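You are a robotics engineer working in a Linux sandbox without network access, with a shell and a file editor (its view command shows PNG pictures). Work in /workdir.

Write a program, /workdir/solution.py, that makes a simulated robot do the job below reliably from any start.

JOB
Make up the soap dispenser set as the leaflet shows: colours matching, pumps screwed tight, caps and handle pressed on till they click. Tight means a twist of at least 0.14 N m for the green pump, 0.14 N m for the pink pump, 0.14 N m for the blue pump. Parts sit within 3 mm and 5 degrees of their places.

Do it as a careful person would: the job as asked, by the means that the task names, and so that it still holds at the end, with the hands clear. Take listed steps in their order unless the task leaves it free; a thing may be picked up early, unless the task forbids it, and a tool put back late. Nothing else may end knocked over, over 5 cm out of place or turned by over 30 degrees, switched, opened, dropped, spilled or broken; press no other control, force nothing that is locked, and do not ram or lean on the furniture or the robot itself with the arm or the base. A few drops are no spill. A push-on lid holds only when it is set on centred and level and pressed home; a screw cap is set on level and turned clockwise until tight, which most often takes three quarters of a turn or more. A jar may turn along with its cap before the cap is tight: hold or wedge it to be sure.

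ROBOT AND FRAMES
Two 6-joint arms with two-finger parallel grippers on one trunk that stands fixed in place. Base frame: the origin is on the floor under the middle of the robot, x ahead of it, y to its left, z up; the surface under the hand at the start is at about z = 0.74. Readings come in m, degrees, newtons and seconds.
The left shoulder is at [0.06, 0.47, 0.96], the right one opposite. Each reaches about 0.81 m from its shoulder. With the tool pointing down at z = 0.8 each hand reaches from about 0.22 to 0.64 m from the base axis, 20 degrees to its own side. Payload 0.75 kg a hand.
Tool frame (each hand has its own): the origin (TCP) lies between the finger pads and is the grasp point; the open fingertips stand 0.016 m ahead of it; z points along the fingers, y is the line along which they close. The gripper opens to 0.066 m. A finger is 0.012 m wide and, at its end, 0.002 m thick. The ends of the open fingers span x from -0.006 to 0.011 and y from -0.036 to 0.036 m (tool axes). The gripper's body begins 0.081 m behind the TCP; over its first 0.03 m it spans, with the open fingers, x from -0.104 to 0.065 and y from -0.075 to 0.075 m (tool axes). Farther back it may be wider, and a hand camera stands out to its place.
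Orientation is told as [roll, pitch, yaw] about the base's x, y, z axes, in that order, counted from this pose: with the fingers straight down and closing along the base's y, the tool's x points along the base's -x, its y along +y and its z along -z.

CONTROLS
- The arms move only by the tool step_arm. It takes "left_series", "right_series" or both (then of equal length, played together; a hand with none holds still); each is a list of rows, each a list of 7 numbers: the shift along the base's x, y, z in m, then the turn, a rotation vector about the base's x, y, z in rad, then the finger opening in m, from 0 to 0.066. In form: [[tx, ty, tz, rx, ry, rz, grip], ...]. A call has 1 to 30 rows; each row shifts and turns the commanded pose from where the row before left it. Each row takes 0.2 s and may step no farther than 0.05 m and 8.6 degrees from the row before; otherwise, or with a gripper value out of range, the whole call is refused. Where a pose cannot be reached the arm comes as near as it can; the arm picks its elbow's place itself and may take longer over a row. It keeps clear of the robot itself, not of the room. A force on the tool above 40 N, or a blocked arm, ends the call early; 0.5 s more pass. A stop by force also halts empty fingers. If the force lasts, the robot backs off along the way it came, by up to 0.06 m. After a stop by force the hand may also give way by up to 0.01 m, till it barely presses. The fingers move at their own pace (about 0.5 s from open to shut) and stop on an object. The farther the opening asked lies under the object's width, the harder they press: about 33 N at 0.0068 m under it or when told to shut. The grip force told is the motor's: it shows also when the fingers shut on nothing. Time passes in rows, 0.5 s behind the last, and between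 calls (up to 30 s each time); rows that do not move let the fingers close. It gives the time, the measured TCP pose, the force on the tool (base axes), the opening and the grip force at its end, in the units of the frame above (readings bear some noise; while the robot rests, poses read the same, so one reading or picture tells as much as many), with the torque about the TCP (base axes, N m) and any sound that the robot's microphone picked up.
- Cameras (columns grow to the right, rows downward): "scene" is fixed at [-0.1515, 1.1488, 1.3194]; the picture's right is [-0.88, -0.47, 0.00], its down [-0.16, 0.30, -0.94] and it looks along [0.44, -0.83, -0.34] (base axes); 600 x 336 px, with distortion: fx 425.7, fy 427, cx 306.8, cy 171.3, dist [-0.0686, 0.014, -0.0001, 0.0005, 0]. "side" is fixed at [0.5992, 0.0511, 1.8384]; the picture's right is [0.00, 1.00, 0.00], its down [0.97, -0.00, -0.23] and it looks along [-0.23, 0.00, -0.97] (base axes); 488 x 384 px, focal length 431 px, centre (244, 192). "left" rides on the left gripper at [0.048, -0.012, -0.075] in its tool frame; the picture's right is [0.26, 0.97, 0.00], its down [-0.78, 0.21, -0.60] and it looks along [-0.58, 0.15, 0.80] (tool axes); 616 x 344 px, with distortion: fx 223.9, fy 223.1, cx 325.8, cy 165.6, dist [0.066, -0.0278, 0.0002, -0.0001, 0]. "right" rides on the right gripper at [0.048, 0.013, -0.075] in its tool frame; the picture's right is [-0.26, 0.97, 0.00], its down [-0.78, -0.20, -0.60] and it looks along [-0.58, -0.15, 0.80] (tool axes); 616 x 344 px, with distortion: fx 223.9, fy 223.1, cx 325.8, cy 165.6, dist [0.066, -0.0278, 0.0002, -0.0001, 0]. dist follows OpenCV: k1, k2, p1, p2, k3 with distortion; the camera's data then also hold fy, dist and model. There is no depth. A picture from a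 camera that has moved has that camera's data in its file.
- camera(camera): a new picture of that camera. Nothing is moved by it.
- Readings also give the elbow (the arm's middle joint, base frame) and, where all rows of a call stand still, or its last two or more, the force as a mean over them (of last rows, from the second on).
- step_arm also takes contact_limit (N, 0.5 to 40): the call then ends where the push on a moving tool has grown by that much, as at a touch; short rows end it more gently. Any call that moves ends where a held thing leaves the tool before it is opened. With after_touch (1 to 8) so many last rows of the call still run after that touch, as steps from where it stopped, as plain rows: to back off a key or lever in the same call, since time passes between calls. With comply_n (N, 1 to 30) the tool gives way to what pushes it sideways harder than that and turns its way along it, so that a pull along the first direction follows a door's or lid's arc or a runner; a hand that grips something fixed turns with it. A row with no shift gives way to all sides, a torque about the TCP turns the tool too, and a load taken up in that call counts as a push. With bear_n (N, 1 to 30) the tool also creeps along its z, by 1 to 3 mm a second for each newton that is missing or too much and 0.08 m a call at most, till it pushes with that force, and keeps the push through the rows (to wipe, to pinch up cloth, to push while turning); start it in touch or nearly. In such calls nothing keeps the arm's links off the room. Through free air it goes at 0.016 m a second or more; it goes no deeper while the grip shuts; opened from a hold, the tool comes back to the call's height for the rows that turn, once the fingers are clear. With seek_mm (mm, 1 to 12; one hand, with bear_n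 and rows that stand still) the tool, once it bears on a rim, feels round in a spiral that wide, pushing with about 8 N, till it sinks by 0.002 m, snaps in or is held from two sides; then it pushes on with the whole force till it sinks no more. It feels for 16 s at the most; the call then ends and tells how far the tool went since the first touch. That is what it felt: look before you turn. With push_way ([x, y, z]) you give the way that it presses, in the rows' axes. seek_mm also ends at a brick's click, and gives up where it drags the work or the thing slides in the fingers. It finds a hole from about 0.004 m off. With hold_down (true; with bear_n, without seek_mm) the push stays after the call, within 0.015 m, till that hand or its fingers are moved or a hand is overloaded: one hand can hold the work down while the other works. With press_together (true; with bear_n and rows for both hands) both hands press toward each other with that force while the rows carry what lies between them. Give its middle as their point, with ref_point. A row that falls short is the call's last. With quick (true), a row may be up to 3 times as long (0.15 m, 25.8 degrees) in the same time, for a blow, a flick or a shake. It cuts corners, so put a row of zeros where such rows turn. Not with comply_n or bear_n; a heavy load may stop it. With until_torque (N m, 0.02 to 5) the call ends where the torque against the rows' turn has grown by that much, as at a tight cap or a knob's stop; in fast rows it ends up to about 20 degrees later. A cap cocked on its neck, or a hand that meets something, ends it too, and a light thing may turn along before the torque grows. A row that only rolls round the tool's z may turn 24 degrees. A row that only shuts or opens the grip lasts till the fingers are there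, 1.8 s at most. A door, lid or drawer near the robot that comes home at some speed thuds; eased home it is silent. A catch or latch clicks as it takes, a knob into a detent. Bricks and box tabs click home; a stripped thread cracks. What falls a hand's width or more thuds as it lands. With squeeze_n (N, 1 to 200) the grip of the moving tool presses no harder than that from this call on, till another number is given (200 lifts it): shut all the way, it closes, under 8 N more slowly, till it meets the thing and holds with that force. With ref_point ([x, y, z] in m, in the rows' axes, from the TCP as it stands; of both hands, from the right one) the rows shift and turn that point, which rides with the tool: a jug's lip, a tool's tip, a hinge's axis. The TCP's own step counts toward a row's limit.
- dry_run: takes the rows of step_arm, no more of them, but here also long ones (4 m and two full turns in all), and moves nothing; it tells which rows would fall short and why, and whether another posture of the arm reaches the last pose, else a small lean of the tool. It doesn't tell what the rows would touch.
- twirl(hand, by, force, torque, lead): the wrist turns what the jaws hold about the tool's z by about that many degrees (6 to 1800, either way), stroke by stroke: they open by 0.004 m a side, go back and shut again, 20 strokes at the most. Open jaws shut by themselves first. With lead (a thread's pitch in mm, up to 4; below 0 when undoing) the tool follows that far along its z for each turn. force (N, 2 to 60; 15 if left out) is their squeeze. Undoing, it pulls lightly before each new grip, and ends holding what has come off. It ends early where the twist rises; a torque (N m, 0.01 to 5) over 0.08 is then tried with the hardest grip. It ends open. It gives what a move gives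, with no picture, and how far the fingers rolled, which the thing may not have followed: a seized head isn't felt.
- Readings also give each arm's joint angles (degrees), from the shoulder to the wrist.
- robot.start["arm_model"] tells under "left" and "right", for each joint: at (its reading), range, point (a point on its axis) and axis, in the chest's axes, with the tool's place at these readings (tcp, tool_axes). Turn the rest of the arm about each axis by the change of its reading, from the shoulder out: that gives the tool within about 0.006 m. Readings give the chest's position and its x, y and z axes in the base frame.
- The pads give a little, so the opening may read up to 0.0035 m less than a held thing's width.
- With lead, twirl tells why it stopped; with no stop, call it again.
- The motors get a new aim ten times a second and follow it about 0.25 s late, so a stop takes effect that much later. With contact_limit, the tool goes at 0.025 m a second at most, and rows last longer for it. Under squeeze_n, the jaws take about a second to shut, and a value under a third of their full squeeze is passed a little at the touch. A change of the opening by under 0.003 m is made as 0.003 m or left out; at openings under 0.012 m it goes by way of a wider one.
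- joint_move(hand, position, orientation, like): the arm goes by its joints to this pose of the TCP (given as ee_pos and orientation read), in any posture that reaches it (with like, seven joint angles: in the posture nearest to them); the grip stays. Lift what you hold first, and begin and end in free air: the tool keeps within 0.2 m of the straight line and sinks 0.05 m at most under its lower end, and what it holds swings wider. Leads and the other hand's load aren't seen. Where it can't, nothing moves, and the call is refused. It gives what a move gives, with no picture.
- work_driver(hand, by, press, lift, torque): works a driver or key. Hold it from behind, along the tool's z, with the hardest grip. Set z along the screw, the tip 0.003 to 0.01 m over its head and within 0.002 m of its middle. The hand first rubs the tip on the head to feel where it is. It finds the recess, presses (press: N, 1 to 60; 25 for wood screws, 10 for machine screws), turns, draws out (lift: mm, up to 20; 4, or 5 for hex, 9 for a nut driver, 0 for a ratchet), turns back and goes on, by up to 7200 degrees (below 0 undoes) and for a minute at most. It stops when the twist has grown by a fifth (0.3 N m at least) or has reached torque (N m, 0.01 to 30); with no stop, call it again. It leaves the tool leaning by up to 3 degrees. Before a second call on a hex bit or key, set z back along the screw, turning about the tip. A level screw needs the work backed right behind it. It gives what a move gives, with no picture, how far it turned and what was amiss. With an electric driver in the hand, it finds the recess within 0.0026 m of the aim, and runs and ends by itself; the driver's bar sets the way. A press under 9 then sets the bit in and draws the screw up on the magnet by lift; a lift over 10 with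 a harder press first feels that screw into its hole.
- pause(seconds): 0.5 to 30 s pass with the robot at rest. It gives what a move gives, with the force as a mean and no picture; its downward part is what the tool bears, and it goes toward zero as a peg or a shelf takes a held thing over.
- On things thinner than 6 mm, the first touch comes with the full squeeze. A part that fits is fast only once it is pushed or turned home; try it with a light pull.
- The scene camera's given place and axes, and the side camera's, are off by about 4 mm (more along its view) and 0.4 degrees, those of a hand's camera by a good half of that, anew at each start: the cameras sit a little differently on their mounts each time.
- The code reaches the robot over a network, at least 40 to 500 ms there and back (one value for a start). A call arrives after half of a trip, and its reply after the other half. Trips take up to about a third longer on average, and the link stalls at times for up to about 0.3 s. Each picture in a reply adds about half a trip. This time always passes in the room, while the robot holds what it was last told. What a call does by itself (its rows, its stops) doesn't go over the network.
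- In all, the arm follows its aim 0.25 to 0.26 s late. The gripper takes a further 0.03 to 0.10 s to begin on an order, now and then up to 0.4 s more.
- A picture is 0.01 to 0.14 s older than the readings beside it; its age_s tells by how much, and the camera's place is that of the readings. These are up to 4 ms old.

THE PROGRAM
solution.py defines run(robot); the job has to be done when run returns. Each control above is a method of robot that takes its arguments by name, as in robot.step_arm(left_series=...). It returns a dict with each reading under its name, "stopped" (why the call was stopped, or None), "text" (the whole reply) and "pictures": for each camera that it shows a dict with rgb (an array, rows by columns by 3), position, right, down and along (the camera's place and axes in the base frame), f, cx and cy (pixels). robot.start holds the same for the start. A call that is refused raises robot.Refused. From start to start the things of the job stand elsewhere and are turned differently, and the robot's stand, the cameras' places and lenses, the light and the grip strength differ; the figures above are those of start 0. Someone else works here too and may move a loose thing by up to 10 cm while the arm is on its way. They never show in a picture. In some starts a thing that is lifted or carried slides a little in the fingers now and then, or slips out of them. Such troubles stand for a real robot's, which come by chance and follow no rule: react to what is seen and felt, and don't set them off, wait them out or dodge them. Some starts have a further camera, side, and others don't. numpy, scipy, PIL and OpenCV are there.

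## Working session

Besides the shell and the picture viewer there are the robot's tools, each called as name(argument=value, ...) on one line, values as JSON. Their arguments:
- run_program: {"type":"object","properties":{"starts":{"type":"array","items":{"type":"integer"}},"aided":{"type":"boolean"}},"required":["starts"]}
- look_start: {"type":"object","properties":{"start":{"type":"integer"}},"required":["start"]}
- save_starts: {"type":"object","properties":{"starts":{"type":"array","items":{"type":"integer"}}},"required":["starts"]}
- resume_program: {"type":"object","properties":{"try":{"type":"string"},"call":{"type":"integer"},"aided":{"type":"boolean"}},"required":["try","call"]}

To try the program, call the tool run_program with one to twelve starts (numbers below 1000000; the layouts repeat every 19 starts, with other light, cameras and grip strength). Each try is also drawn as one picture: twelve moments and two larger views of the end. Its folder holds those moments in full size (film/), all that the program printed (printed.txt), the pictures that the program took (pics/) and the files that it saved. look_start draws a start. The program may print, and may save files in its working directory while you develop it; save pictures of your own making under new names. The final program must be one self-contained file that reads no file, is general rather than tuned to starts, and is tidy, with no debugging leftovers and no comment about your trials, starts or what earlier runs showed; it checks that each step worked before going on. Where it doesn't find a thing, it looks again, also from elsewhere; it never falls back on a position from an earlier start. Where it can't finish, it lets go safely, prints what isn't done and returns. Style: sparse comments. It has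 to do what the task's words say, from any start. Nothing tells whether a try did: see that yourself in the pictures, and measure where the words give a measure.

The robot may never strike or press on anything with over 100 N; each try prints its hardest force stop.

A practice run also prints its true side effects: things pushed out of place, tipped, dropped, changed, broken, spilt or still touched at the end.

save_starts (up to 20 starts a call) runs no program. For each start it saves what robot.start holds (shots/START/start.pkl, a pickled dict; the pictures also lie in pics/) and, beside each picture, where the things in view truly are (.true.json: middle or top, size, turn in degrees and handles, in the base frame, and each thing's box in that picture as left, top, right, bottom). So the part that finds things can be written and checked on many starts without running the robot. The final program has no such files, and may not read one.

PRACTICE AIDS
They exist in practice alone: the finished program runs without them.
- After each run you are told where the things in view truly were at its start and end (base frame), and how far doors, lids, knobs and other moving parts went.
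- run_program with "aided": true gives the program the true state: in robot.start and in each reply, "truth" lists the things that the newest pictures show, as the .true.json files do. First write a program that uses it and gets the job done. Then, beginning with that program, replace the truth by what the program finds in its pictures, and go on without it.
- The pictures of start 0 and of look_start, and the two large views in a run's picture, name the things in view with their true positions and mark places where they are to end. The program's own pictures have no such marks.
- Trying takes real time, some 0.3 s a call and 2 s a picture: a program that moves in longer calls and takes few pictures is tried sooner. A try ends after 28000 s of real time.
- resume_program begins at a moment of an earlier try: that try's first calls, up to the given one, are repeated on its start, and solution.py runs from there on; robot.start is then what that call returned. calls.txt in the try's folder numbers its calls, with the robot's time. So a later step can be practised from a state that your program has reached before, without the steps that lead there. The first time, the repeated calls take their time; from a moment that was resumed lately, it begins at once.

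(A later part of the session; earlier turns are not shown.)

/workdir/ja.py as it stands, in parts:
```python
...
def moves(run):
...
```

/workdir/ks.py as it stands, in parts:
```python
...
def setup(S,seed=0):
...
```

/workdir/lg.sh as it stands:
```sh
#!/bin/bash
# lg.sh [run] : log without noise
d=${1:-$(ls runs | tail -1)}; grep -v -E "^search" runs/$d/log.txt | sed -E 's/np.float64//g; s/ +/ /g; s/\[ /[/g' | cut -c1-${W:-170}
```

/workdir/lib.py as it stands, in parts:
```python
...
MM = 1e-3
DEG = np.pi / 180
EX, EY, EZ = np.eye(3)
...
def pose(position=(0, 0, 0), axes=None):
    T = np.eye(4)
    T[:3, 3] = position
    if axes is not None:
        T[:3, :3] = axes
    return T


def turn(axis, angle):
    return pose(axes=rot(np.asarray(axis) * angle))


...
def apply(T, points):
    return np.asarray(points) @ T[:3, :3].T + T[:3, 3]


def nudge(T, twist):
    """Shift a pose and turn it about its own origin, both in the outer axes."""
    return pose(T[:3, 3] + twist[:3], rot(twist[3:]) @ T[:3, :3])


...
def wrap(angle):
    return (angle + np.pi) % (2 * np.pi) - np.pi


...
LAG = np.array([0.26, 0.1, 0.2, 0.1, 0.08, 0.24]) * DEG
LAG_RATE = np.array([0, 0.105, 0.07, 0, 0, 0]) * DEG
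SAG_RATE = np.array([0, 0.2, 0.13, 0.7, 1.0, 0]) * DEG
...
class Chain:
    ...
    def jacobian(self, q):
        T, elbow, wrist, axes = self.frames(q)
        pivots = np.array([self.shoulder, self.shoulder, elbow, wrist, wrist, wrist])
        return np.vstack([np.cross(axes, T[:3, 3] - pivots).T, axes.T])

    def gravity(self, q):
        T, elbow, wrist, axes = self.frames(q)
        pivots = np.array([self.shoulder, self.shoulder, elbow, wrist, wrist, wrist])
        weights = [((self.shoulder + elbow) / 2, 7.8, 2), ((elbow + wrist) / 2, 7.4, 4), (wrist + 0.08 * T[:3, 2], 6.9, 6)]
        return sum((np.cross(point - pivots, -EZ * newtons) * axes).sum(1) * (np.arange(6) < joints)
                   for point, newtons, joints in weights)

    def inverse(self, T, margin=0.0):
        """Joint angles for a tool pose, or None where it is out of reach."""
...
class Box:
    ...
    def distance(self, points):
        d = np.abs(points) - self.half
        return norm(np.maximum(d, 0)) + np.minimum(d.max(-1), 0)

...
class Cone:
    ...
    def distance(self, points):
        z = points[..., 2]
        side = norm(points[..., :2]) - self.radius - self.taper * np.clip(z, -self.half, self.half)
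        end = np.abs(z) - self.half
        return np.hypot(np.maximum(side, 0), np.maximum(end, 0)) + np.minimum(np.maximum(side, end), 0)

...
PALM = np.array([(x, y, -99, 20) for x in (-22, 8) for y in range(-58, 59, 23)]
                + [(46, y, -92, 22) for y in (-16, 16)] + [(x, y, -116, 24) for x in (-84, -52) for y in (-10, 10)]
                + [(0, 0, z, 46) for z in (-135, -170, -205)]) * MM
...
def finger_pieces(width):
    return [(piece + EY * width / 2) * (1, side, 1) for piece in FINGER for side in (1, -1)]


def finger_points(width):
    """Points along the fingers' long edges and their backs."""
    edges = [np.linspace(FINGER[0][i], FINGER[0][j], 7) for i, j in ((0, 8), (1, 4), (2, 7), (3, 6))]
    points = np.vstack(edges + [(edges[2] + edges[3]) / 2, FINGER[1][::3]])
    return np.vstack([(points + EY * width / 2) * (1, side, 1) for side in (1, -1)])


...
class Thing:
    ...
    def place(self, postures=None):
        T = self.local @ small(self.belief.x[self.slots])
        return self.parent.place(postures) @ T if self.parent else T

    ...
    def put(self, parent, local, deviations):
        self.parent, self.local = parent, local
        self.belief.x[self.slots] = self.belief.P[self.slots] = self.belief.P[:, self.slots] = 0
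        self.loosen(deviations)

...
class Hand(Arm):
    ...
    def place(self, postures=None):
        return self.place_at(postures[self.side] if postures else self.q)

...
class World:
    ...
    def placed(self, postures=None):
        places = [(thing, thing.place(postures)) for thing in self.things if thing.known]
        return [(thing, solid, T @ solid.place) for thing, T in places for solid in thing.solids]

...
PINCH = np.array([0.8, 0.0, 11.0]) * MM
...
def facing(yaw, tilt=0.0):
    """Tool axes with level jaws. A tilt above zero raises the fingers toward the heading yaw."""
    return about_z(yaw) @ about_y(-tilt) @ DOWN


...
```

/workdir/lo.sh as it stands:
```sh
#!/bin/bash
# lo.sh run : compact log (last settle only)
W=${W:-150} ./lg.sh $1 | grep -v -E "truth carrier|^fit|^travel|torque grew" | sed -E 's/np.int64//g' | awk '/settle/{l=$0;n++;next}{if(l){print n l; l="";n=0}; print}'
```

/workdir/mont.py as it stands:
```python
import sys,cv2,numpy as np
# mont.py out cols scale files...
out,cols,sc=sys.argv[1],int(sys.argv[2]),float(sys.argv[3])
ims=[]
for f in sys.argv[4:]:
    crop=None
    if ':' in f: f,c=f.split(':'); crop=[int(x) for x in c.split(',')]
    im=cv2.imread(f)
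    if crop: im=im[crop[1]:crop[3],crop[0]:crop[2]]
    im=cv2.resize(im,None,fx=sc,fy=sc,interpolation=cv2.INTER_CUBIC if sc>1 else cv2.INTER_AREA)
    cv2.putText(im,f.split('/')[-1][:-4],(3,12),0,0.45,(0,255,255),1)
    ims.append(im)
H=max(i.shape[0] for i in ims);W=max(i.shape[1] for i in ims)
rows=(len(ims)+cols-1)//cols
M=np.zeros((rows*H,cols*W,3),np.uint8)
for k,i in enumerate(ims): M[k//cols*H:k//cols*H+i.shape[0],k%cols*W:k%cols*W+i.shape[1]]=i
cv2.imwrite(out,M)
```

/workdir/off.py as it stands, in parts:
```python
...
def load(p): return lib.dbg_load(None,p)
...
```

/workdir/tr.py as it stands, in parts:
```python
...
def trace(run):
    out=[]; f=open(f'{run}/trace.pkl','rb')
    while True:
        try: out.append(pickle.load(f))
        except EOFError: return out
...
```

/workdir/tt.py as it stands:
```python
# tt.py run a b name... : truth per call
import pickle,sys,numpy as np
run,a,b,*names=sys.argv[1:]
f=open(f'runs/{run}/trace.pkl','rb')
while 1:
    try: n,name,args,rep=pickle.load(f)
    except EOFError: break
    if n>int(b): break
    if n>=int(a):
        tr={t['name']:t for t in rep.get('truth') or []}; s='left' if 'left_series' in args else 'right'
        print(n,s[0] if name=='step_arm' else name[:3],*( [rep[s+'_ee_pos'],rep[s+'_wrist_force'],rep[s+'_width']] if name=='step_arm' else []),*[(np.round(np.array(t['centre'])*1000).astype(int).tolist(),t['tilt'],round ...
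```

```bash
cd /workdir && cat > t21.py <<'EOF'
from ks import *
w,job=setup(8)
for t in w.things[4:]: t.put(*job.seat(t),np.zeros(6))
ob=[(s,T) for t,s,T in w.placed() if t is not w.ticket]
def cl(T,width=.003):
    f=apply(T,np.vstack([finger_points(width)]+finger_pieces(width))); p=apply(T,PALM[:,:3])
    return min(s.distance((f-U[:3,3])@U[:3,:3]).min() for s,U in ob)/MM, min((s.distance((p-U[:3,3])@U[:3,:3])-PALM[:,3]).min() for s,U in ob)/MM
seat=w.carrier.place()@job.seat(w.ticket)[1]
for slant,phi in ((7,0),(10,0),(13,0),(8,12),(8,20)):
  print('slant',slant,'phi',phi)
  for aside,h in ((-22,42.5),(0,42.5),(22,42.5),(31,42.5),(31,39),(33,36)):
    o=[]
    for tilt in (-20,-10,0,10,20,30,40,50,60,70,80):
        goal=seat@pose(EZ*(9 if phi==0 else 6)*MM)@turn(EY,-slant*DEG)@pose(EY*-.035)@turn(EX,phi*DEG)@pose(EY*.035)
        G=pose((0,aside*MM,h*MM),facing(-90*DEG,(tilt+phi)*DEG))@pose(-PINCH)
        o.append('%d:%.0f/%.0f'%(tilt,*cl(goal@G)))
    print('  ',aside,h,' '.join(o))
EOF
python3 t21.py
```

```text
slant 7 phi 0
   -22 42.5 -20:4/-10 -10:3/-5 0:1/1 10:0/-3 20:1/-6 30:2/-15 40:3/-27 50:-3/-27 60:-6/-31 70:-8/-21 80:-10/-23
   0 42.5 -20:1/-14 -10:2/-5 0:5/0 10:5/-1 20:4/-8 30:-0/-17 40:-4/-19 50:-8/-21 60:-9/-12 70:-10/-1 80:-12/-5
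   22 42.5 -20:4/-11 -10:5/-4 0:4/-0 10:1/-2 20:-1/-8 30:-2/-11 40:-3/-10 50:-4/-4 60:-3/10 70:-3/17 80:-4/7
   31 42.5 -20:5/-6 -10:5/-5 0:1/0 10:0/-3 20:-0/-8 30:-1/-3 40:-1/-5 50:2/5 60:1/19 70:1/24 80:-1/7
   31 39 -20:4/-8 -10:4/-8 0:1/-3 10:-0/-6 20:-0/-11 30:-1/-6 40:-1/-8 50:1/5 60:1/19 70:0/23 80:-1/3
   33 36 -20:2/-11 -10:2/-11 0:0/-6 10:-1/-9 20:-1/-13 30:-2/-9 40:0/-8 50:1/7 60:2/21 70:1/20 80:-0/0
slant 10 phi 0
   -22 42.5 -20:8/-8 -10:8/-3 0:6/3 10:5/-0 20:5/-4 30:5/-14 40:6/-25 50:0/-29 60:-3/-29 70:-6/-22 80:-8/-23
   0 42.5 -20:6/-12 -10:6/-3 0:9/3 10:10/3 20:8/-6 30:3/-15 40:-3/-19 50:-5/-19 60:-6/-12 70:-8/-0 80:-10/-4
   22 42.5 -20:9/-9 -10:10/-2 0:9/3 10:6/-0 20:4/-6 30:1/-9 40:-2/-8 50:-1/-3 60:-1/10 70:-1/19 80:-3/6
   31 42.5 -20:9/-4 -10:10/-3 0:6/3 10:5/-0 20:4/-6 30:3/-2 40:2/-3 50:4/5 60:4/19 70:3/25 80:1/6
   31 39 -20:7/-7 -10:9/-6 0:6/-1 10:4/-4 20:3/-9 30:1/-4 40:2/-6 50:4/5 60:3/19 70:2/21 80:1/2
   33 36 -20:6/-10 -10:7/-9 0:5/-4 10:4/-7 20:1/-11 30:1/-7 40:3/-6 50:4/7 60:3/21 70:2/19 80:1/-1
slant 13 phi 0
   -22 42.5 -20:13/-5 -10:13/-2 0:11/5 10:10/1 20:10/-1 30:9/-10 40:9/-23 50:4/-27 60:-0/-28 70:-3/-21 80:-6/-22
   0 42.5 -20:11/-10 -10:11/-0 0:14/4 10:14/6 20:13/-4 30:7/-14 40:1/-17 50:-1/-17 60:-4/-11 70:-6/0 80:-8/-4
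   22 42.5 -20:13/-6 -10:14/1 0:14/4 10:11/1 20:8/-5 30:5/-6 40:2/-5 50:2/-1 60:2/11 70:1/20 80:-1/5
   31 42.5 -20:13/-2 -10:15/-1 0:11/4 10:10/1 20:9/-3 30:7/1 40:6/-0 50:7/7 60:6/20 70:5/24 80:3/5
   31 39 -20:11/-4 -10:14/-5 0:11/1 10:9/-2 20:6/-6 30:5/-3 40:5/-3 50:6/6 60:5/20 70:4/20 80:2/1
   33 36 -20:10/-7 -10:12/-8 0:10/-2 10:8/-5 20:5/-8 30:4/-5 40:6/-4 50:6/8 60:5/21 70:4/17 80:2/-1
slant 8 phi 12
   -22 42.5 -20:6/-4 -10:8/-5 0:4/0 10:2/-3 20:1/-9 30:-2/-9 40:-2/-25 50:-0/-33 60:-3/-32 70:-7/-26 80:-9/-24
   0 42.5 -20:5/-10 -10:3/-1 0:4/4 10:6/2 20:8/-2 30:6/-13 40:-1/-23 50:-5/-17 60:-7/-21 70:-9/-10 80:-10/-13
   22 42.5 -20:7/-5 -10:10/7 0:11/9 10:7/7 20:3/0 30:2/-9 40:-2/-7 50:-4/-9 60:-6/-0 70:-7/12 80:-8/4
   31 42.5 -20:9/-2 -10:11/6 0:9/10 10:5/8 20:3/2 30:2/-4 40:1/0 50:-0/-1 60:-2/9 70:-2/21 80:-3/10
   31 39 -20:7/-5 -10:10/3 0:9/7 10:4/5 20:2/-1 30:1/-6 40:-1/-3 50:-2/-2 60:-2/10 70:-2/21 80:-3/10
   33 36 -20:6/-6 -10:9/-0 0:7/5 10:3/2 20:2/-4 30:1/-6 40:-1/-5 50:-1/-1 60:-1/12 70:-1/21 80:-2/10
slant 8 phi 20
   -22 42.5 -20:6/-4 -10:7/-4 0:7/0 10:3/-3 20:1/-9 30:-2/-12 40:-3/-19 50:-4/-31 60:-3/-26 70:-6/-27 80:-8/-27
   0 42.5 -20:7/-6 -10:6/2 0:3/8 10:4/5 20:6/1 30:7/-10 40:4/-20 50:-2/-23 60:-6/-24 70:-8/-17 80:-9/-16
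   22 42.5 -20:7/1 -10:9/10 0:11/15 10:11/9 20:7/6 30:3/-3 40:1/-11 50:-1/-6 60:-6/-8 70:-7/4 80:-8/3
   31 42.5 -20:9/4 -10:11/16 0:12/17 10:10/13 20:6/9 30:3/0 40:2/-3 50:-1/-1 60:-3/1 70:-5/12 80:-6/8
   31 39 -20:9/1 -10:11/12 0:12/15 10:9/11 20:4/5 30:2/-3 40:1/-4 50:-2/-3 60:-4/2 70:-5/13 80:-7/7
   33 36 -20:10/-1 -10:10/9 0:10/12 10:7/10 20:3/4 30:2/-4 40:1/-2 50:-2/-3 60:-4/5 70:-4/16 80:-6/8
```

```bash
cd /workdir && cat > ja2.py <<'EOF'
from ja import *
D=[]
for run in ('025_start0','025_start3','025_start8','025_start12'):
    M=moves(run)
    for side in('left','right'):
        seq=[]
        for m in M:
            if m['side']!=side: continue
            c=m['chain']; C=m['C0']; qs=[c.inverse(C,-1)]
            for r in m['rows']: C=nudge(C,r[:6]); qs.append(c.inverse(C,-1))
            if any(q is None for q in qs): seq.append(None); continue
            qs=np.array(qs); seq.append(dict(n=m['n'],qs=qs,q0=m['q0'],q1=m['q1'],g=c.gravity(m['q1']),t=m['t'],stop=m['stop'],F=m['F'],Tq=m['Tq'],J=c.jacobian(m['q1']),rows=m['rows']))
        D.append((run,side,seq))
pickle.dump(D,open('ja.pkl','wb'))
for run,side,seq in D[4:5]:
    for m in seq:
        if m and (14<m['n']<62 or 498<m['n']<540):
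            a=wrap(m['qs'][-1]-m['q1'])+SAG_RATE*m['g']; f=LAG+LAG_RATE*abs(m['g'])
            print(m['n'],len(m['rows']),m['t'],'cmd',((m['qs'][-1]-m['qs'][0])/DEG)[:3],'got',((m['q1']-m['q0'])/DEG)[:3],'off',(a/DEG)[[0,1,2,3,4]],'f',(f/DEG)[1:3],'tau',(np.r_[m['F'],m['Tq']]@m['J'])[:3].round(1))
EOF
python3 ja2.py | sed -E 's/ +/ /g'
```

```text
15 30 57.9 cmd [83.62 40.19 10.24] got [83.37 39.99 9.5 ] off [ 0.4 0.3 0.4 -0.11 -0.31] f [0.61 0.33] tau [ 0.1 -0.1 -0.2]
16 6 60.4 cmd [ 0.01 10.35 0.55] got [ 0.01 10.49 0.6 ] off [ 0.4 0.22 0.29 -0.11 -0.11] f [0.64 0.3 ] tau [-0.3 -0.1 0.3]
18 4 62.5 cmd [ 0.33 2.83 -1.1 ] got [ 0.15 2.88 -0.63] off [ 0.58 0.19 -0.19 -0.21 -0.4 ] f [0.65 0.29] tau [-0.6 -0.1 1.2]
19 2 63.6 cmd [ 0.18 0.65 -0.03] got [ 0.41 0.53 -0.09] off [ 0.35 0.32 -0.14 -0.09 -0.34] f [0.66 0.29] tau [-0.2 -0.1 1.1]
20 3 64.9 cmd [-0.74 2.33 -0.4 ] got [-0.37 2.21 -0.2 ] off [-0.03 0.45 -0.35 0.05 -0.33] f [0.66 0.28] tau [-0.4 0.2 1.7]
21 2 66.0 cmd [-0. 0.62 -0.39] got [-0.06 0.84 -0.42] off [ 0.03 0.24 -0.33 0.42 -0.38] f [0.66 0.28] tau [-0.3 -0.1 1.4]
22 2 67.2 cmd [ 0.73 0. -0.06] got [ 0.34 -0.02 -0.16] off [ 0.42 0.26 -0.23 -0.02 -0.23] f [0.67 0.28] tau [-0.7 -0. 1.5]
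23 2 68.3 cmd [-0. 0.18 0. ] got [ 0.02 0.19 -0.04] off [ 0.4 0.24 -0.19 -0.26 -0.11] f [0.67 0.28] tau [-0.6 0. 1.5]
24 3 69.8 cmd [0. 0. 0.] got [ 0.04 0.05 -0.07] off [ 0.36 0.19 -0.11 -0.13 -0.11] f [0.67 0.28] tau [-0.4 -0.1 0.8]
25 7 71.9 cmd [-0.49 -8.27 1.99] got [ 0.05 -7.23 1.43] off [-0.18 -0.89 0.48 0.09 -0.11] f [0.64 0.3 ] tau [ 0.8 0. -1.8]
26 30 82.2 cmd [-93.92 -30.48 -12.73] got [-93.9 -30.79 -11.29] off [-0.2 -0.72 -0.71 0.34 0.04] f [0.57 0.43] tau [-0.2 1.2 1.1]
27 18 86.5 cmd [-13.99 11.49 11.94] got [-14.06 10.45 10.65] off [-0.13 0.43 0.53 -0.68 -0.35] f [0.63 0.4 ] tau [-0. -0.9 -0.7]
31 2 95.7 cmd [-0. 0.4 0.01] got [-0.06 0.24 0.19] off [-0.03 0.5 0.22 -1.82 0.37] f [0.63 0.4 ] tau [-0.4 -0.5 -0.5]
32 2 96.8 cmd [-0. 0.25 0. ] got [-0.02 0.35 0.04] off [-0.01 0.4 0.18 -0.52 0.26] f [0.63 0.4 ] tau [-0.5 -0.7 -0.4]
33 2 97.9 cmd [ 0.64 0. -0.01] got [0.27 0.01 0.04] off [ 0.37 0.4 0.13 -1.05 0.06] f [0.63 0.4 ] tau [ 0.3 -0.7 -0.3]
34 2 99.1 cmd [-0.7 0. -0. ] got [-0.2 0.07 0.01] off [-0.13 0.33 0.12 -0.99 -0.05] f [0.63 0.4 ] tau [-0.1 -0.6 -0.3]
35 2 100.2 cmd [-0. 0.01 -1.4 ] got [-0. 0.04 -0.92] off [-0.13 0.32 -0.35 0.51 -0.08] f [0.63 0.4 ] tau [0. 0.4 2. ]
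36 2 101.3 cmd [ 0.73 0.12 -0. ] got [ 0.3 0.11 -0.04] off [ 0.31 0.32 -0.31 -0.5 0.17] f [0.63 0.4 ] tau [ 0.3 -0.6 0.7]
37 2 102.4 cmd [-0. 0.01 0. ] got [-0.02 0.06 -0.03] off [ 0.32 0.27 -0.28 -0.9 -0. ] f [0.63 0.4 ] tau [-0. 0.8 2.2]
38 8 104.8 cmd [-0.09 1.84 1.8 ] got [0.02 1.63 1.15] off [ 0.21 0.49 0.35 0.01 -0.16] f [0.64 0.4 ] tau [ 0. -0.4 -0.9]
39 9 107.3 cmd [0. 2.26 0.95] got [0.03 2.21 0.83] off [ 0.18 0.56 0.46 -0.34 -0.1 ] f [0.65 0.39] tau [-0.1 -2.1 -1.3]
40 3 108.7 cmd [ 0.15 -1.58 0.08] got [ 0.13 -0.1 0.27] off [ 0.2 -0.92 0.26 -1.35 0.31] f [0.64 0.39] tau [ 0. 0.7 -1. ]
41 3 110.2 cmd [0. 0. 0.] got [ 0.01 -0.05 0.02] off [ 0.19 -0.87 0.24 -0.55 0.31] f [0.64 0.39] tau [-0.3 1. -0.6]
42 5 112.0 cmd [-0. -3.63 -2.53] got [ 0.01 -3.76 -1.62] off [ 0.18 -0.77 -0.65 -1.53 0.28] f [0.63 0.4 ] tau [0.1 1.7 1.5]
44 30 120.0 cmd [ 20.33 40.05 -74.36] got [ 20.21 39.55 -75.37] off [ 0.3 0.36 0.4 -0.27 -0.55] f [0.96 0.43] tau [-0.3 1.5 2.9]
45 1 120.9 cmd [0. 0. 0.] got [ 0.01 0. -0.02] off [ 0.29 0.36 0.42 -0.27 -0.53] f [0.96 0.43] tau [0.7 1.8 3. ]
47 4 122.9 cmd [ 0.15 -2.17 4.45] got [ 0.13 -0.97 4.52] off [ 0.31 -0.85 0.35 -0.16 -0.13] f [0.95 0.43] tau [ 0.3 -0.8 -2.7]
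48 2 124.0 cmd [0.03 0. 1.12] got [0.06 0.01 0.89] off [ 0.28 -0.86 0.58 -0.03 -0.25] f [0.95 0.43] tau [-0.1 -0.8 -2.8]
49 3 125.4 cmd [-0.06 3.15 0.33] got [0.03 1.39 0.89] off [ 0.19 0.91 0.01 -0.18 0.13] f [0.96 0.42] tau [-0.3 -1.6 -1.1]
50 2 126.5 cmd [ 0. 0. -0.01] got [-0.02 0.36 -0.08] off [ 0.21 0.55 0.08 -0.51 -0.4 ] f [0.96 0.42] tau [0.1 0.1 1.2]
51 2 127.6 cmd [ 0. 0.04 -1.66] got [ 0. 0.07 -1.53] off [ 0.21 0.53 -0.05 -0.18 -0.14] f [0.96 0.43] tau [-0.1 0.1 0.2]
52 2 128.7 cmd [-0. 0.3 0.01] got [0.04 0.21 0.01] off [ 0.18 0.63 -0.04 -0.17 -0.07] f [0.96 0.43] tau [-0.4 0.9 1.9]
53 2 129.9 cmd [ 0. 0.12 -0. ] got [-0.03 0.04 0.03] off [ 0.2 0.71 -0.07 -0.44 -0.02] f [0.96 0.43] tau [-0.5 0.9 1.8]
54 3 131.4 cmd [0. 0. 0.] got [ 0.04 0.01 -0.01] off [ 0.16 0.7 -0.06 -0.26 -0. ] f [0.96 0.43] tau [-0.1 -0. 1. ]
55 6 133.3 cmd [-0.19 -3.68 -4.12] got [-0.01 -1.63 -4.48] off [-0.02 -1.36 0.3 0.25 -0.73] f [0.96 0.43] tau [-0.1 1.6 0.8]
58 21 147.2 cmd [-22.36 -14.79 27.06] got [-22.2 -14.93 26.72] off [-0.17 -1.2 0.86 -0.13 -0.43] f [0.86 0.42] tau [ 0. -0.1 -2.2]
500 2 1045.4 cmd [0.78 1. 0.04] got [ 0.39 1.16 -0.25] off [ 0.4 -0.38 1.43 -0.28 -0.72] f [0.99 0.43] tau [-0.6 1.2 2.7]
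501 3 1046.7 cmd [-0.48 -2.3 4.44] got [ 0. -0.82 3.84] off [-0.08 -1.88 2.04 -0.34 -0.82] f [0.99 0.42] tau [ 0.5 -1.2 -2.9]
502 2 1047.8 cmd [-0.31 0.03 1.22] got [-0.32 -0.26 2.08] off [-0.07 -1.59 1.17 -0.25 -0.16] f [0.98 0.42] tau [ 0.6 -0.9 -2.3]
503 2 1049.0 cmd [ 0.71 -0. -0.01] got [ 0.2 -0.07 -0.07] off [ 0.44 -1.52 1.24 -0.55 -0.78] f [0.98 0.42] tau [-0.2 1.4 1.5]
504 2 1050.1 cmd [-0. 0. 0.19] got [ 0.04 -0.14 0.85] off [ 0.4 -1.37 0.58 -0.36 0.04] f [0.98 0.42] tau [-1.2 1.1 0.4]
505 3 1051.6 cmd [0. 0. 0.] got [ 0.02 -0.06 0.02] off [ 0.38 -1.31 0.56 -0.27 -0.16] f [0.98 0.42] tau [-1. -0.2 0.3]
506 5 1053.3 cmd [-0.13 -0.49 -5.09] got [ 0. -0.42 -4.08] off [ 0.25 -1.37 -0.45 -0.05 0.56] f [0.98 0.43] tau [-0.4 1.7 0.8]
507 30 1063.9 cmd [-27.98 -44.99 45.57] got [-27.98 -47.11 44.99] off [ 0.25 0.14 0.15 -0.15 0.3 ] f [0.66 0.43] tau [-0.4 -1. -1. ]
508 10 1066.6 cmd [ 7.38 17.72 8.97] got [ 7.35 18.09 8.13] off [ 0.29 -0.03 0.92 0.08 -0.2 ] f [0.77 0.4 ] tau [-0.1 -1.4 -1.1]
513 2 1078.1 cmd [0.05 0.83 0.85] got [0.02 0.7 0.66] off [ 0.28 0.02 0.94 0.18 -0.17] f [0.77 0.39] tau [-0.2 -1.5 -1.2]
514 2 1079.2 cmd [0.03 0.38 0.21] got [-0.03 0.21 0.64] off [ 0.33 0.19 0.5 -0.25 0.35] f [0.77 0.39] tau [ 0.3 -1.1 -1.3]
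515 2 1080.3 cmd [-0. 0.04 0. ] got [0.05 0.12 0.01] off [ 0.28 0.11 0.5 -0.54 0.33] f [0.77 0.39] tau [-0.3 -0.9 -0.5]
516 2 1081.4 cmd [-0. 0. -0.] got [-0.01 0.1 0.01] off [ 0.3 0.01 0.48 -0.66 0.1 ] f [0.77 0.39] tau [-0. -0.1 0.8]
517 2 1082.6 cmd [-0. 0.01 -1.24] got [-0. 0.12 -0.92] off [ 0.3 -0.08 0.17 -0.48 -0.18] f [0.77 0.39] tau [-0.3 0.7 2.1]
518 2 1083.7 cmd [0.02 0.09 0. ] got [ 0.05 0.06 -0.14] off [ 0.28 -0.05 0.31 -0.22 0.07] f [0.78 0.39] tau [-0.4 -0.1 0.8]
519 2 1085.0 cmd [0. 0.1 0. ] got [-0.01 0.2 0.01] off [ 0.29 -0.15 0.3 0.17 0.28] f [0.78 0.39] tau [-0.2 -0.3 0.9]
520 2 1086.1 cmd [-0. 0. -0.2] got [ 0.07 0. -0.04] off [ 0.22 -0.15 0.15 -0.21 0.47] f [0.78 0.39] tau [ 0.4 -0.2 0.9]
521 2 1087.2 cmd [ 0. 0. -0.17] got [-0.01 0.06 -0.16] off [ 0.23 -0.21 0.14 -0.21 0.03] f [0.78 0.39] tau [-0. 0.6 1.9]
522 4 1088.7 cmd [-0.15 0.23 1.8 ] got [-0.01 -0.03 0.95] off [ 0.09 0.05 1. -0.35 0.18] f [0.77 0.39] tau [ 0.2 -2.8 -2.1]
523 3 1090.0 cmd [0.07 0.37 0.02] got [-0.03 0.06 0.08] off [ 0.19 0.36 0.93 -0.44 0.31] f [0.77 0.39] tau [ 0.2 -3.7 -2.2]
526 3 1092.5 cmd [-0.06 -2.1 -0.04] got [-0.01 -0.33 0.16] off [ 0.14 -1.42 0.73 -0.01 -0.05] f [0.77 0.39] tau [-0.4 0.7 -1.3]
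527 3 1093.8 cmd [ 0. -0.94 -1.12] got [-0.06 -0.84 -0.23] off [ 0.19 -1.53 -0.15 -0.5 0.22] f [0.77 0.39] tau [-0. 1.6 1.3]
528 4 1095.4 cmd [-0. -0.8 -0.56] got [-0.03 -0.86 -0.51] off [ 0.22 -1.47 -0.19 -0.36 0.48] f [0.77 0.4 ] tau [-0.3 1.5 1. ]
532 3 1099.1 cmd [0.16 2.84 1.13] got [0.05 1.29 0.4 ] off [ 0.32 0.11 0.6 -0.14 0.43] f [0.77 0.39] tau [-0.3 -1.3 -1.1]
533 2 1100.3 cmd [0.07 0.37 0.01] got [0.02 0.56 0.02] off [ 0.37 -0.08 0.58 -0.19 0.07] f [0.77 0.39] tau [-0.2 -0.2 0.5]
534 2 1101.4 cmd [-0. 0.01 -1.23] got [ 0.02 0.08 -0.45] off [ 0.35 -0.15 -0.2 -0.26 0.42] f [0.78 0.39] tau [-0.2 0.3 0.9]
535 2 1102.5 cmd [ 0. 0. -0.16] got [ 0.03 0.03 -0.35] off [ 0.32 -0.17 -0.01 -0.23 0.16] f [0.78 0.39] tau [0.2 0.6 2.1]
536 4 1104.0 cmd [-0.01 0.36 1.76] got [0.01 0.11 0.73] off [ 0.3 0.08 1.01 -0.34 0.01] f [0.78 0.39] tau [-0.3 -2.1 -1.4]
537 3 1105.3 cmd [0.06 0.37 0.02] got [-0.02 0.01 0.07] off [ 0.38 0.43 0.96 -0.44 0.08] f [0.78 0.39] tau [-0.6 -3.4 -1.8]
```

```bash
cd /workdir; ls runs/025_start0/ov | sed -n '/038/,/045/p' | tr '\n' ' '; ls runs/025_start12/ov | sed -n '/032/,/039/p' | tr '\n' ' '; python3 mont.py m1.png 3 0.42 $(ls runs/025_start0/ov/0{38,39,40,41,42}*.jpg | head -6) $(ls runs/025_start12/ov/0{33,34,35}*.jpg | head -3)
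```

```text
0382l.jpg 0384l.jpg 0395l.jpg 0408l.jpg 0410l.jpg 0421l.jpg 0423l.jpg 0425l.jpg 0437l.jpg 0439l.jpg 0443r.jpg 0460l.jpg 0461r.jpg 0478l.jpg 0479r.jpg 0496r.jpg 0498r.jpg 0509l.jpg 0510r.jpg 0520r.jpg 0522r.jpg 0532l.jpg 0533r.jpg 0543r.jpg 0547l.jpg 0556l.jpg 0557r.jpg 0569l.jpg 0570r.jpg 0573r.jpg 0576l.jpg 0588l.jpg 0589r.jpg 0598l.jpg 0599r.jpg 0614l.jpg 0615r.jpg 0627l.jpg 0328r.jpg 0330r.jpg 0332r.jpg 0353r.jpg 0355r.jpg 0367r.jpg 0379r.jpg 0389r.jpg 0391r.jpg ls: cannot access 'runs/025_start12/ov/034*.jpg': No such file or directory
```

View /workdir/m1.png

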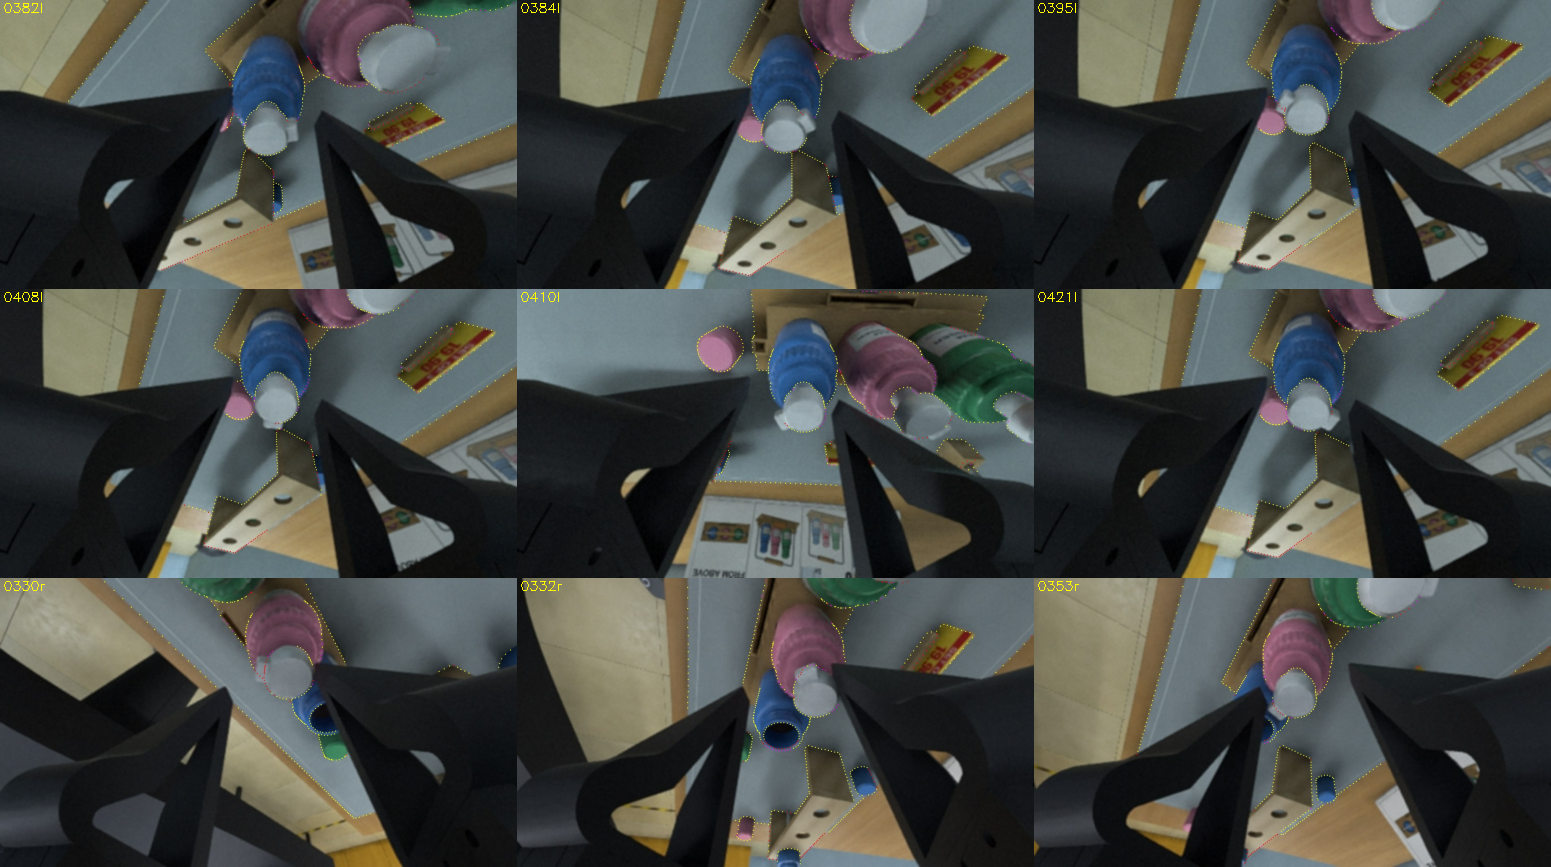

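```bash
cd /workdir && python3 tt.py 025_start8 626 634 ticket; python3 tt.py 025_start0 570 573 ticket carrier;  python3 tt.py 025_start0 620 629 ticket carrier handle; python3 - <<'EOF'
import pickle
for run in ('025_start0','025_start3','025_start8','025_start12'):
    f=open(f'runs/{run}/trace.pkl','rb'); first={}; last={}
    while 1:
        try: n,name,args,rep=pickle.load(f)
        except EOFError: break
        tr={t['name']:t for t in rep.get('truth') or []}
        for c in ('green','pink','blue'):
            p,b=tr.get(c+' pump'),tr.get(c+' bottle')
            if p and b and abs(p['centre'][1]-b['centre'][1])<.004 and p['centre'][2]-b['centre'][2]<.0335:
                first.setdefault(c,(p['yaw']-b['yaw'])%360); last[c]=(p['yaw']-b['yaw'])%360
        if run=='025_start0' and n==573: print(tr['price ticket'], tr['green pump'])
    print(run,first,last)
EOF
```

```text
626 l [0.5112, 0.0495, 0.8305] [1.4, 0.6, 0.8] 0.0018 ([512, 49, 797], 1, -90) 
627 l [0.5084, 0.0505, 0.8252] [3.9, -3.1, 1.0] 0.0018 ([509, 50, 792], 1, -90) 
628 l [0.5083, 0.0509, 0.8036] [-2.3, 1.7, 4.5] 0.0018 ([509, 51, 771], 1, -90) 
629 l [0.5081, 0.0521, 0.807] [9.3, -6.9, -2.4] 0.0018 ([509, 52, 774], 1, -90) 
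630 l [0.5077, 0.052, 0.8073] [10.6, -8.4, -2.1] 0.0107 ([510, 52, 770], 0, -90) 
631 l [0.5065, 0.0519, 0.8464] [1.0, -1.0, -3.7] 0.0107 ([510, 52, 770], 0, -90) 
632 l [0.299, 0.4875, 1.1054] [2.9, -0.2, 2.2] 0.0107 ([510, 52, 770], 0, -90) 
633 l [0.3039, 0.4966, 1.0976] [-3.4, -0.1, -3.0] 0.0107 ([510, 52, 770], 0, -90) 
634 r [0.2997, -0.5003, 1.1034] [3.6, -0.8, 1.9] 0.066 ([510, 52, 770], 0, -90) 
570 cam ([320, 78, 788], 10, -92) ([355, 79, 766], 0, -91) 
571 l [0.3176, 0.0868, 0.8182] [0.5, -1.1, -0.3] 0.0076 ([324, 79, 776], 5, -91) ([355, 79, 766], 0, -91) 
572 l [0.3132, 0.0879, 0.8462] [0.3, 0.9, -2.2] 0.0076 ([324, 79, 776], 5, -91) ([355, 79, 766], 0, -91) 
573 cam ([324, 79, 776], 5, -91) ([355, 79, 766], 0, -91) 
620 l [0.3651, 0.0854, 0.9367] [1.8, -0.9, 7.9] 0.0145 ([324, 79, 776], 5, -91) ([355, 78, 766], 0, -91) ([362, 77, 851], 1, -91) 
621 l [0.3648, 0.0856, 0.9361] [-0.7, 2.9, 14.2] 0.0145 ([324, 79, 776], 5, -91) ([355, 78, 766], 0, -91) ([361, 77, 851], 0, -91) 
622 l [0.3651, 0.0858, 0.9357] [1.2, 0.0, 20.5] 0.0145 ([324, 79, 776], 5, -91) ([355, 78, 766], 0, -91) ([362, 77, 850], 0, -91) 
623 l [0.3644, 0.0866, 0.9322] [2.1, 0.1, 22.5] 0.0139 ([323, 79, 776], 0, -91) ([355, 78, 766], 0, -91) ([361, 78, 850], 0, -91) snap
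624 l [0.3641, 0.0864, 0.932] [-3.5, 6.1, 2.6] 0.0139 ([323, 78, 776], 0, -91) ([355, 78, 766], 0, -91) ([361, 78, 850], 0, -91) 
625 l [0.3644, 0.0866, 0.9319] [1.3, -0.8, 0.4] 0.0228 ([323, 78, 776], 0, -91) ([355, 78, 766], 0, -91) ([361, 78, 850], 0, -91) 
626 l [0.3641, 0.0867, 0.9725] [1.3, -0.5, -2.0] 0.0228 ([323, 78, 776], 0, -91) ([355, 78, 766], 0, -91) ([361, 78, 850], 0, -91) 
627 cam ([323, 78, 776], 0, -91) ([355, 78, 766], 0, -91) ([361, 78, 850], 0, -91) 
628 l [0.2914, 0.499, 1.0974] [3.9, -0.5, 2.8] 0.0228 ([323, 78, 776], 0, -91) ([355, 78, 766], 0, -91) ([361, 78, 850], 0, -91) 
629 r [0.3008, -0.4937, 1.1041] [1.2, 0.9, -2.6] 0.066 ([323, 78, 776], 0, -91) ([361, 78, 850], 0, -91) 
{'name': 'price ticket', 'centre': [0.324, 0.079, 0.776], 'size': [0.07, 0.003, 0.042], 'yaw': -91.0, 'tilt': 5, 'foot_top_z': [0.755, 0.797]} {'name': 'green pump', 'centre': [0.363, 0.136, 0.834], 'size': [0.041, 0.041, 0.127], 'yaw': -83.0, 'tilt': 0, 'foot_top_z': [0.77, 0.897]}
025_start0 {'green': 5.0, 'pink': 238.0, 'blue': 188.0} {'green': 5.0, 'pink': 238.0, 'blue': 187.0}
025_start3 {'green': 162.0, 'pink': 115.0, 'blue': 230.0} {'green': 162.0, 'pink': 114.0, 'blue': 230.0}
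025_start8 {'green': 148.0, 'pink': 285.0, 'blue': 32.0} {'green': 148.0, 'pink': 284.0, 'blue': 32.0}
025_start12 {'green': 214.0, 'pink': 105.0, 'blue': 233.0} {'green': 214.0, 'pink': 106.0, 'blue': 237.0}
```

```bash
cd /workdir && wc -l dev/p*.py
```

```text
  178 dev/p1_kin.py
   99 dev/p2_arm.py
   99 dev/p3_shape.py
   97 dev/p4_parts.py
  201 dev/p5_view.py
  316 dev/p6_world.py
  167 dev/p7_move.py
   34 dev/p8_dbg.py
  329 dev/p9_job.py
  318 dev/p9z_steps.py
 1838 total
```

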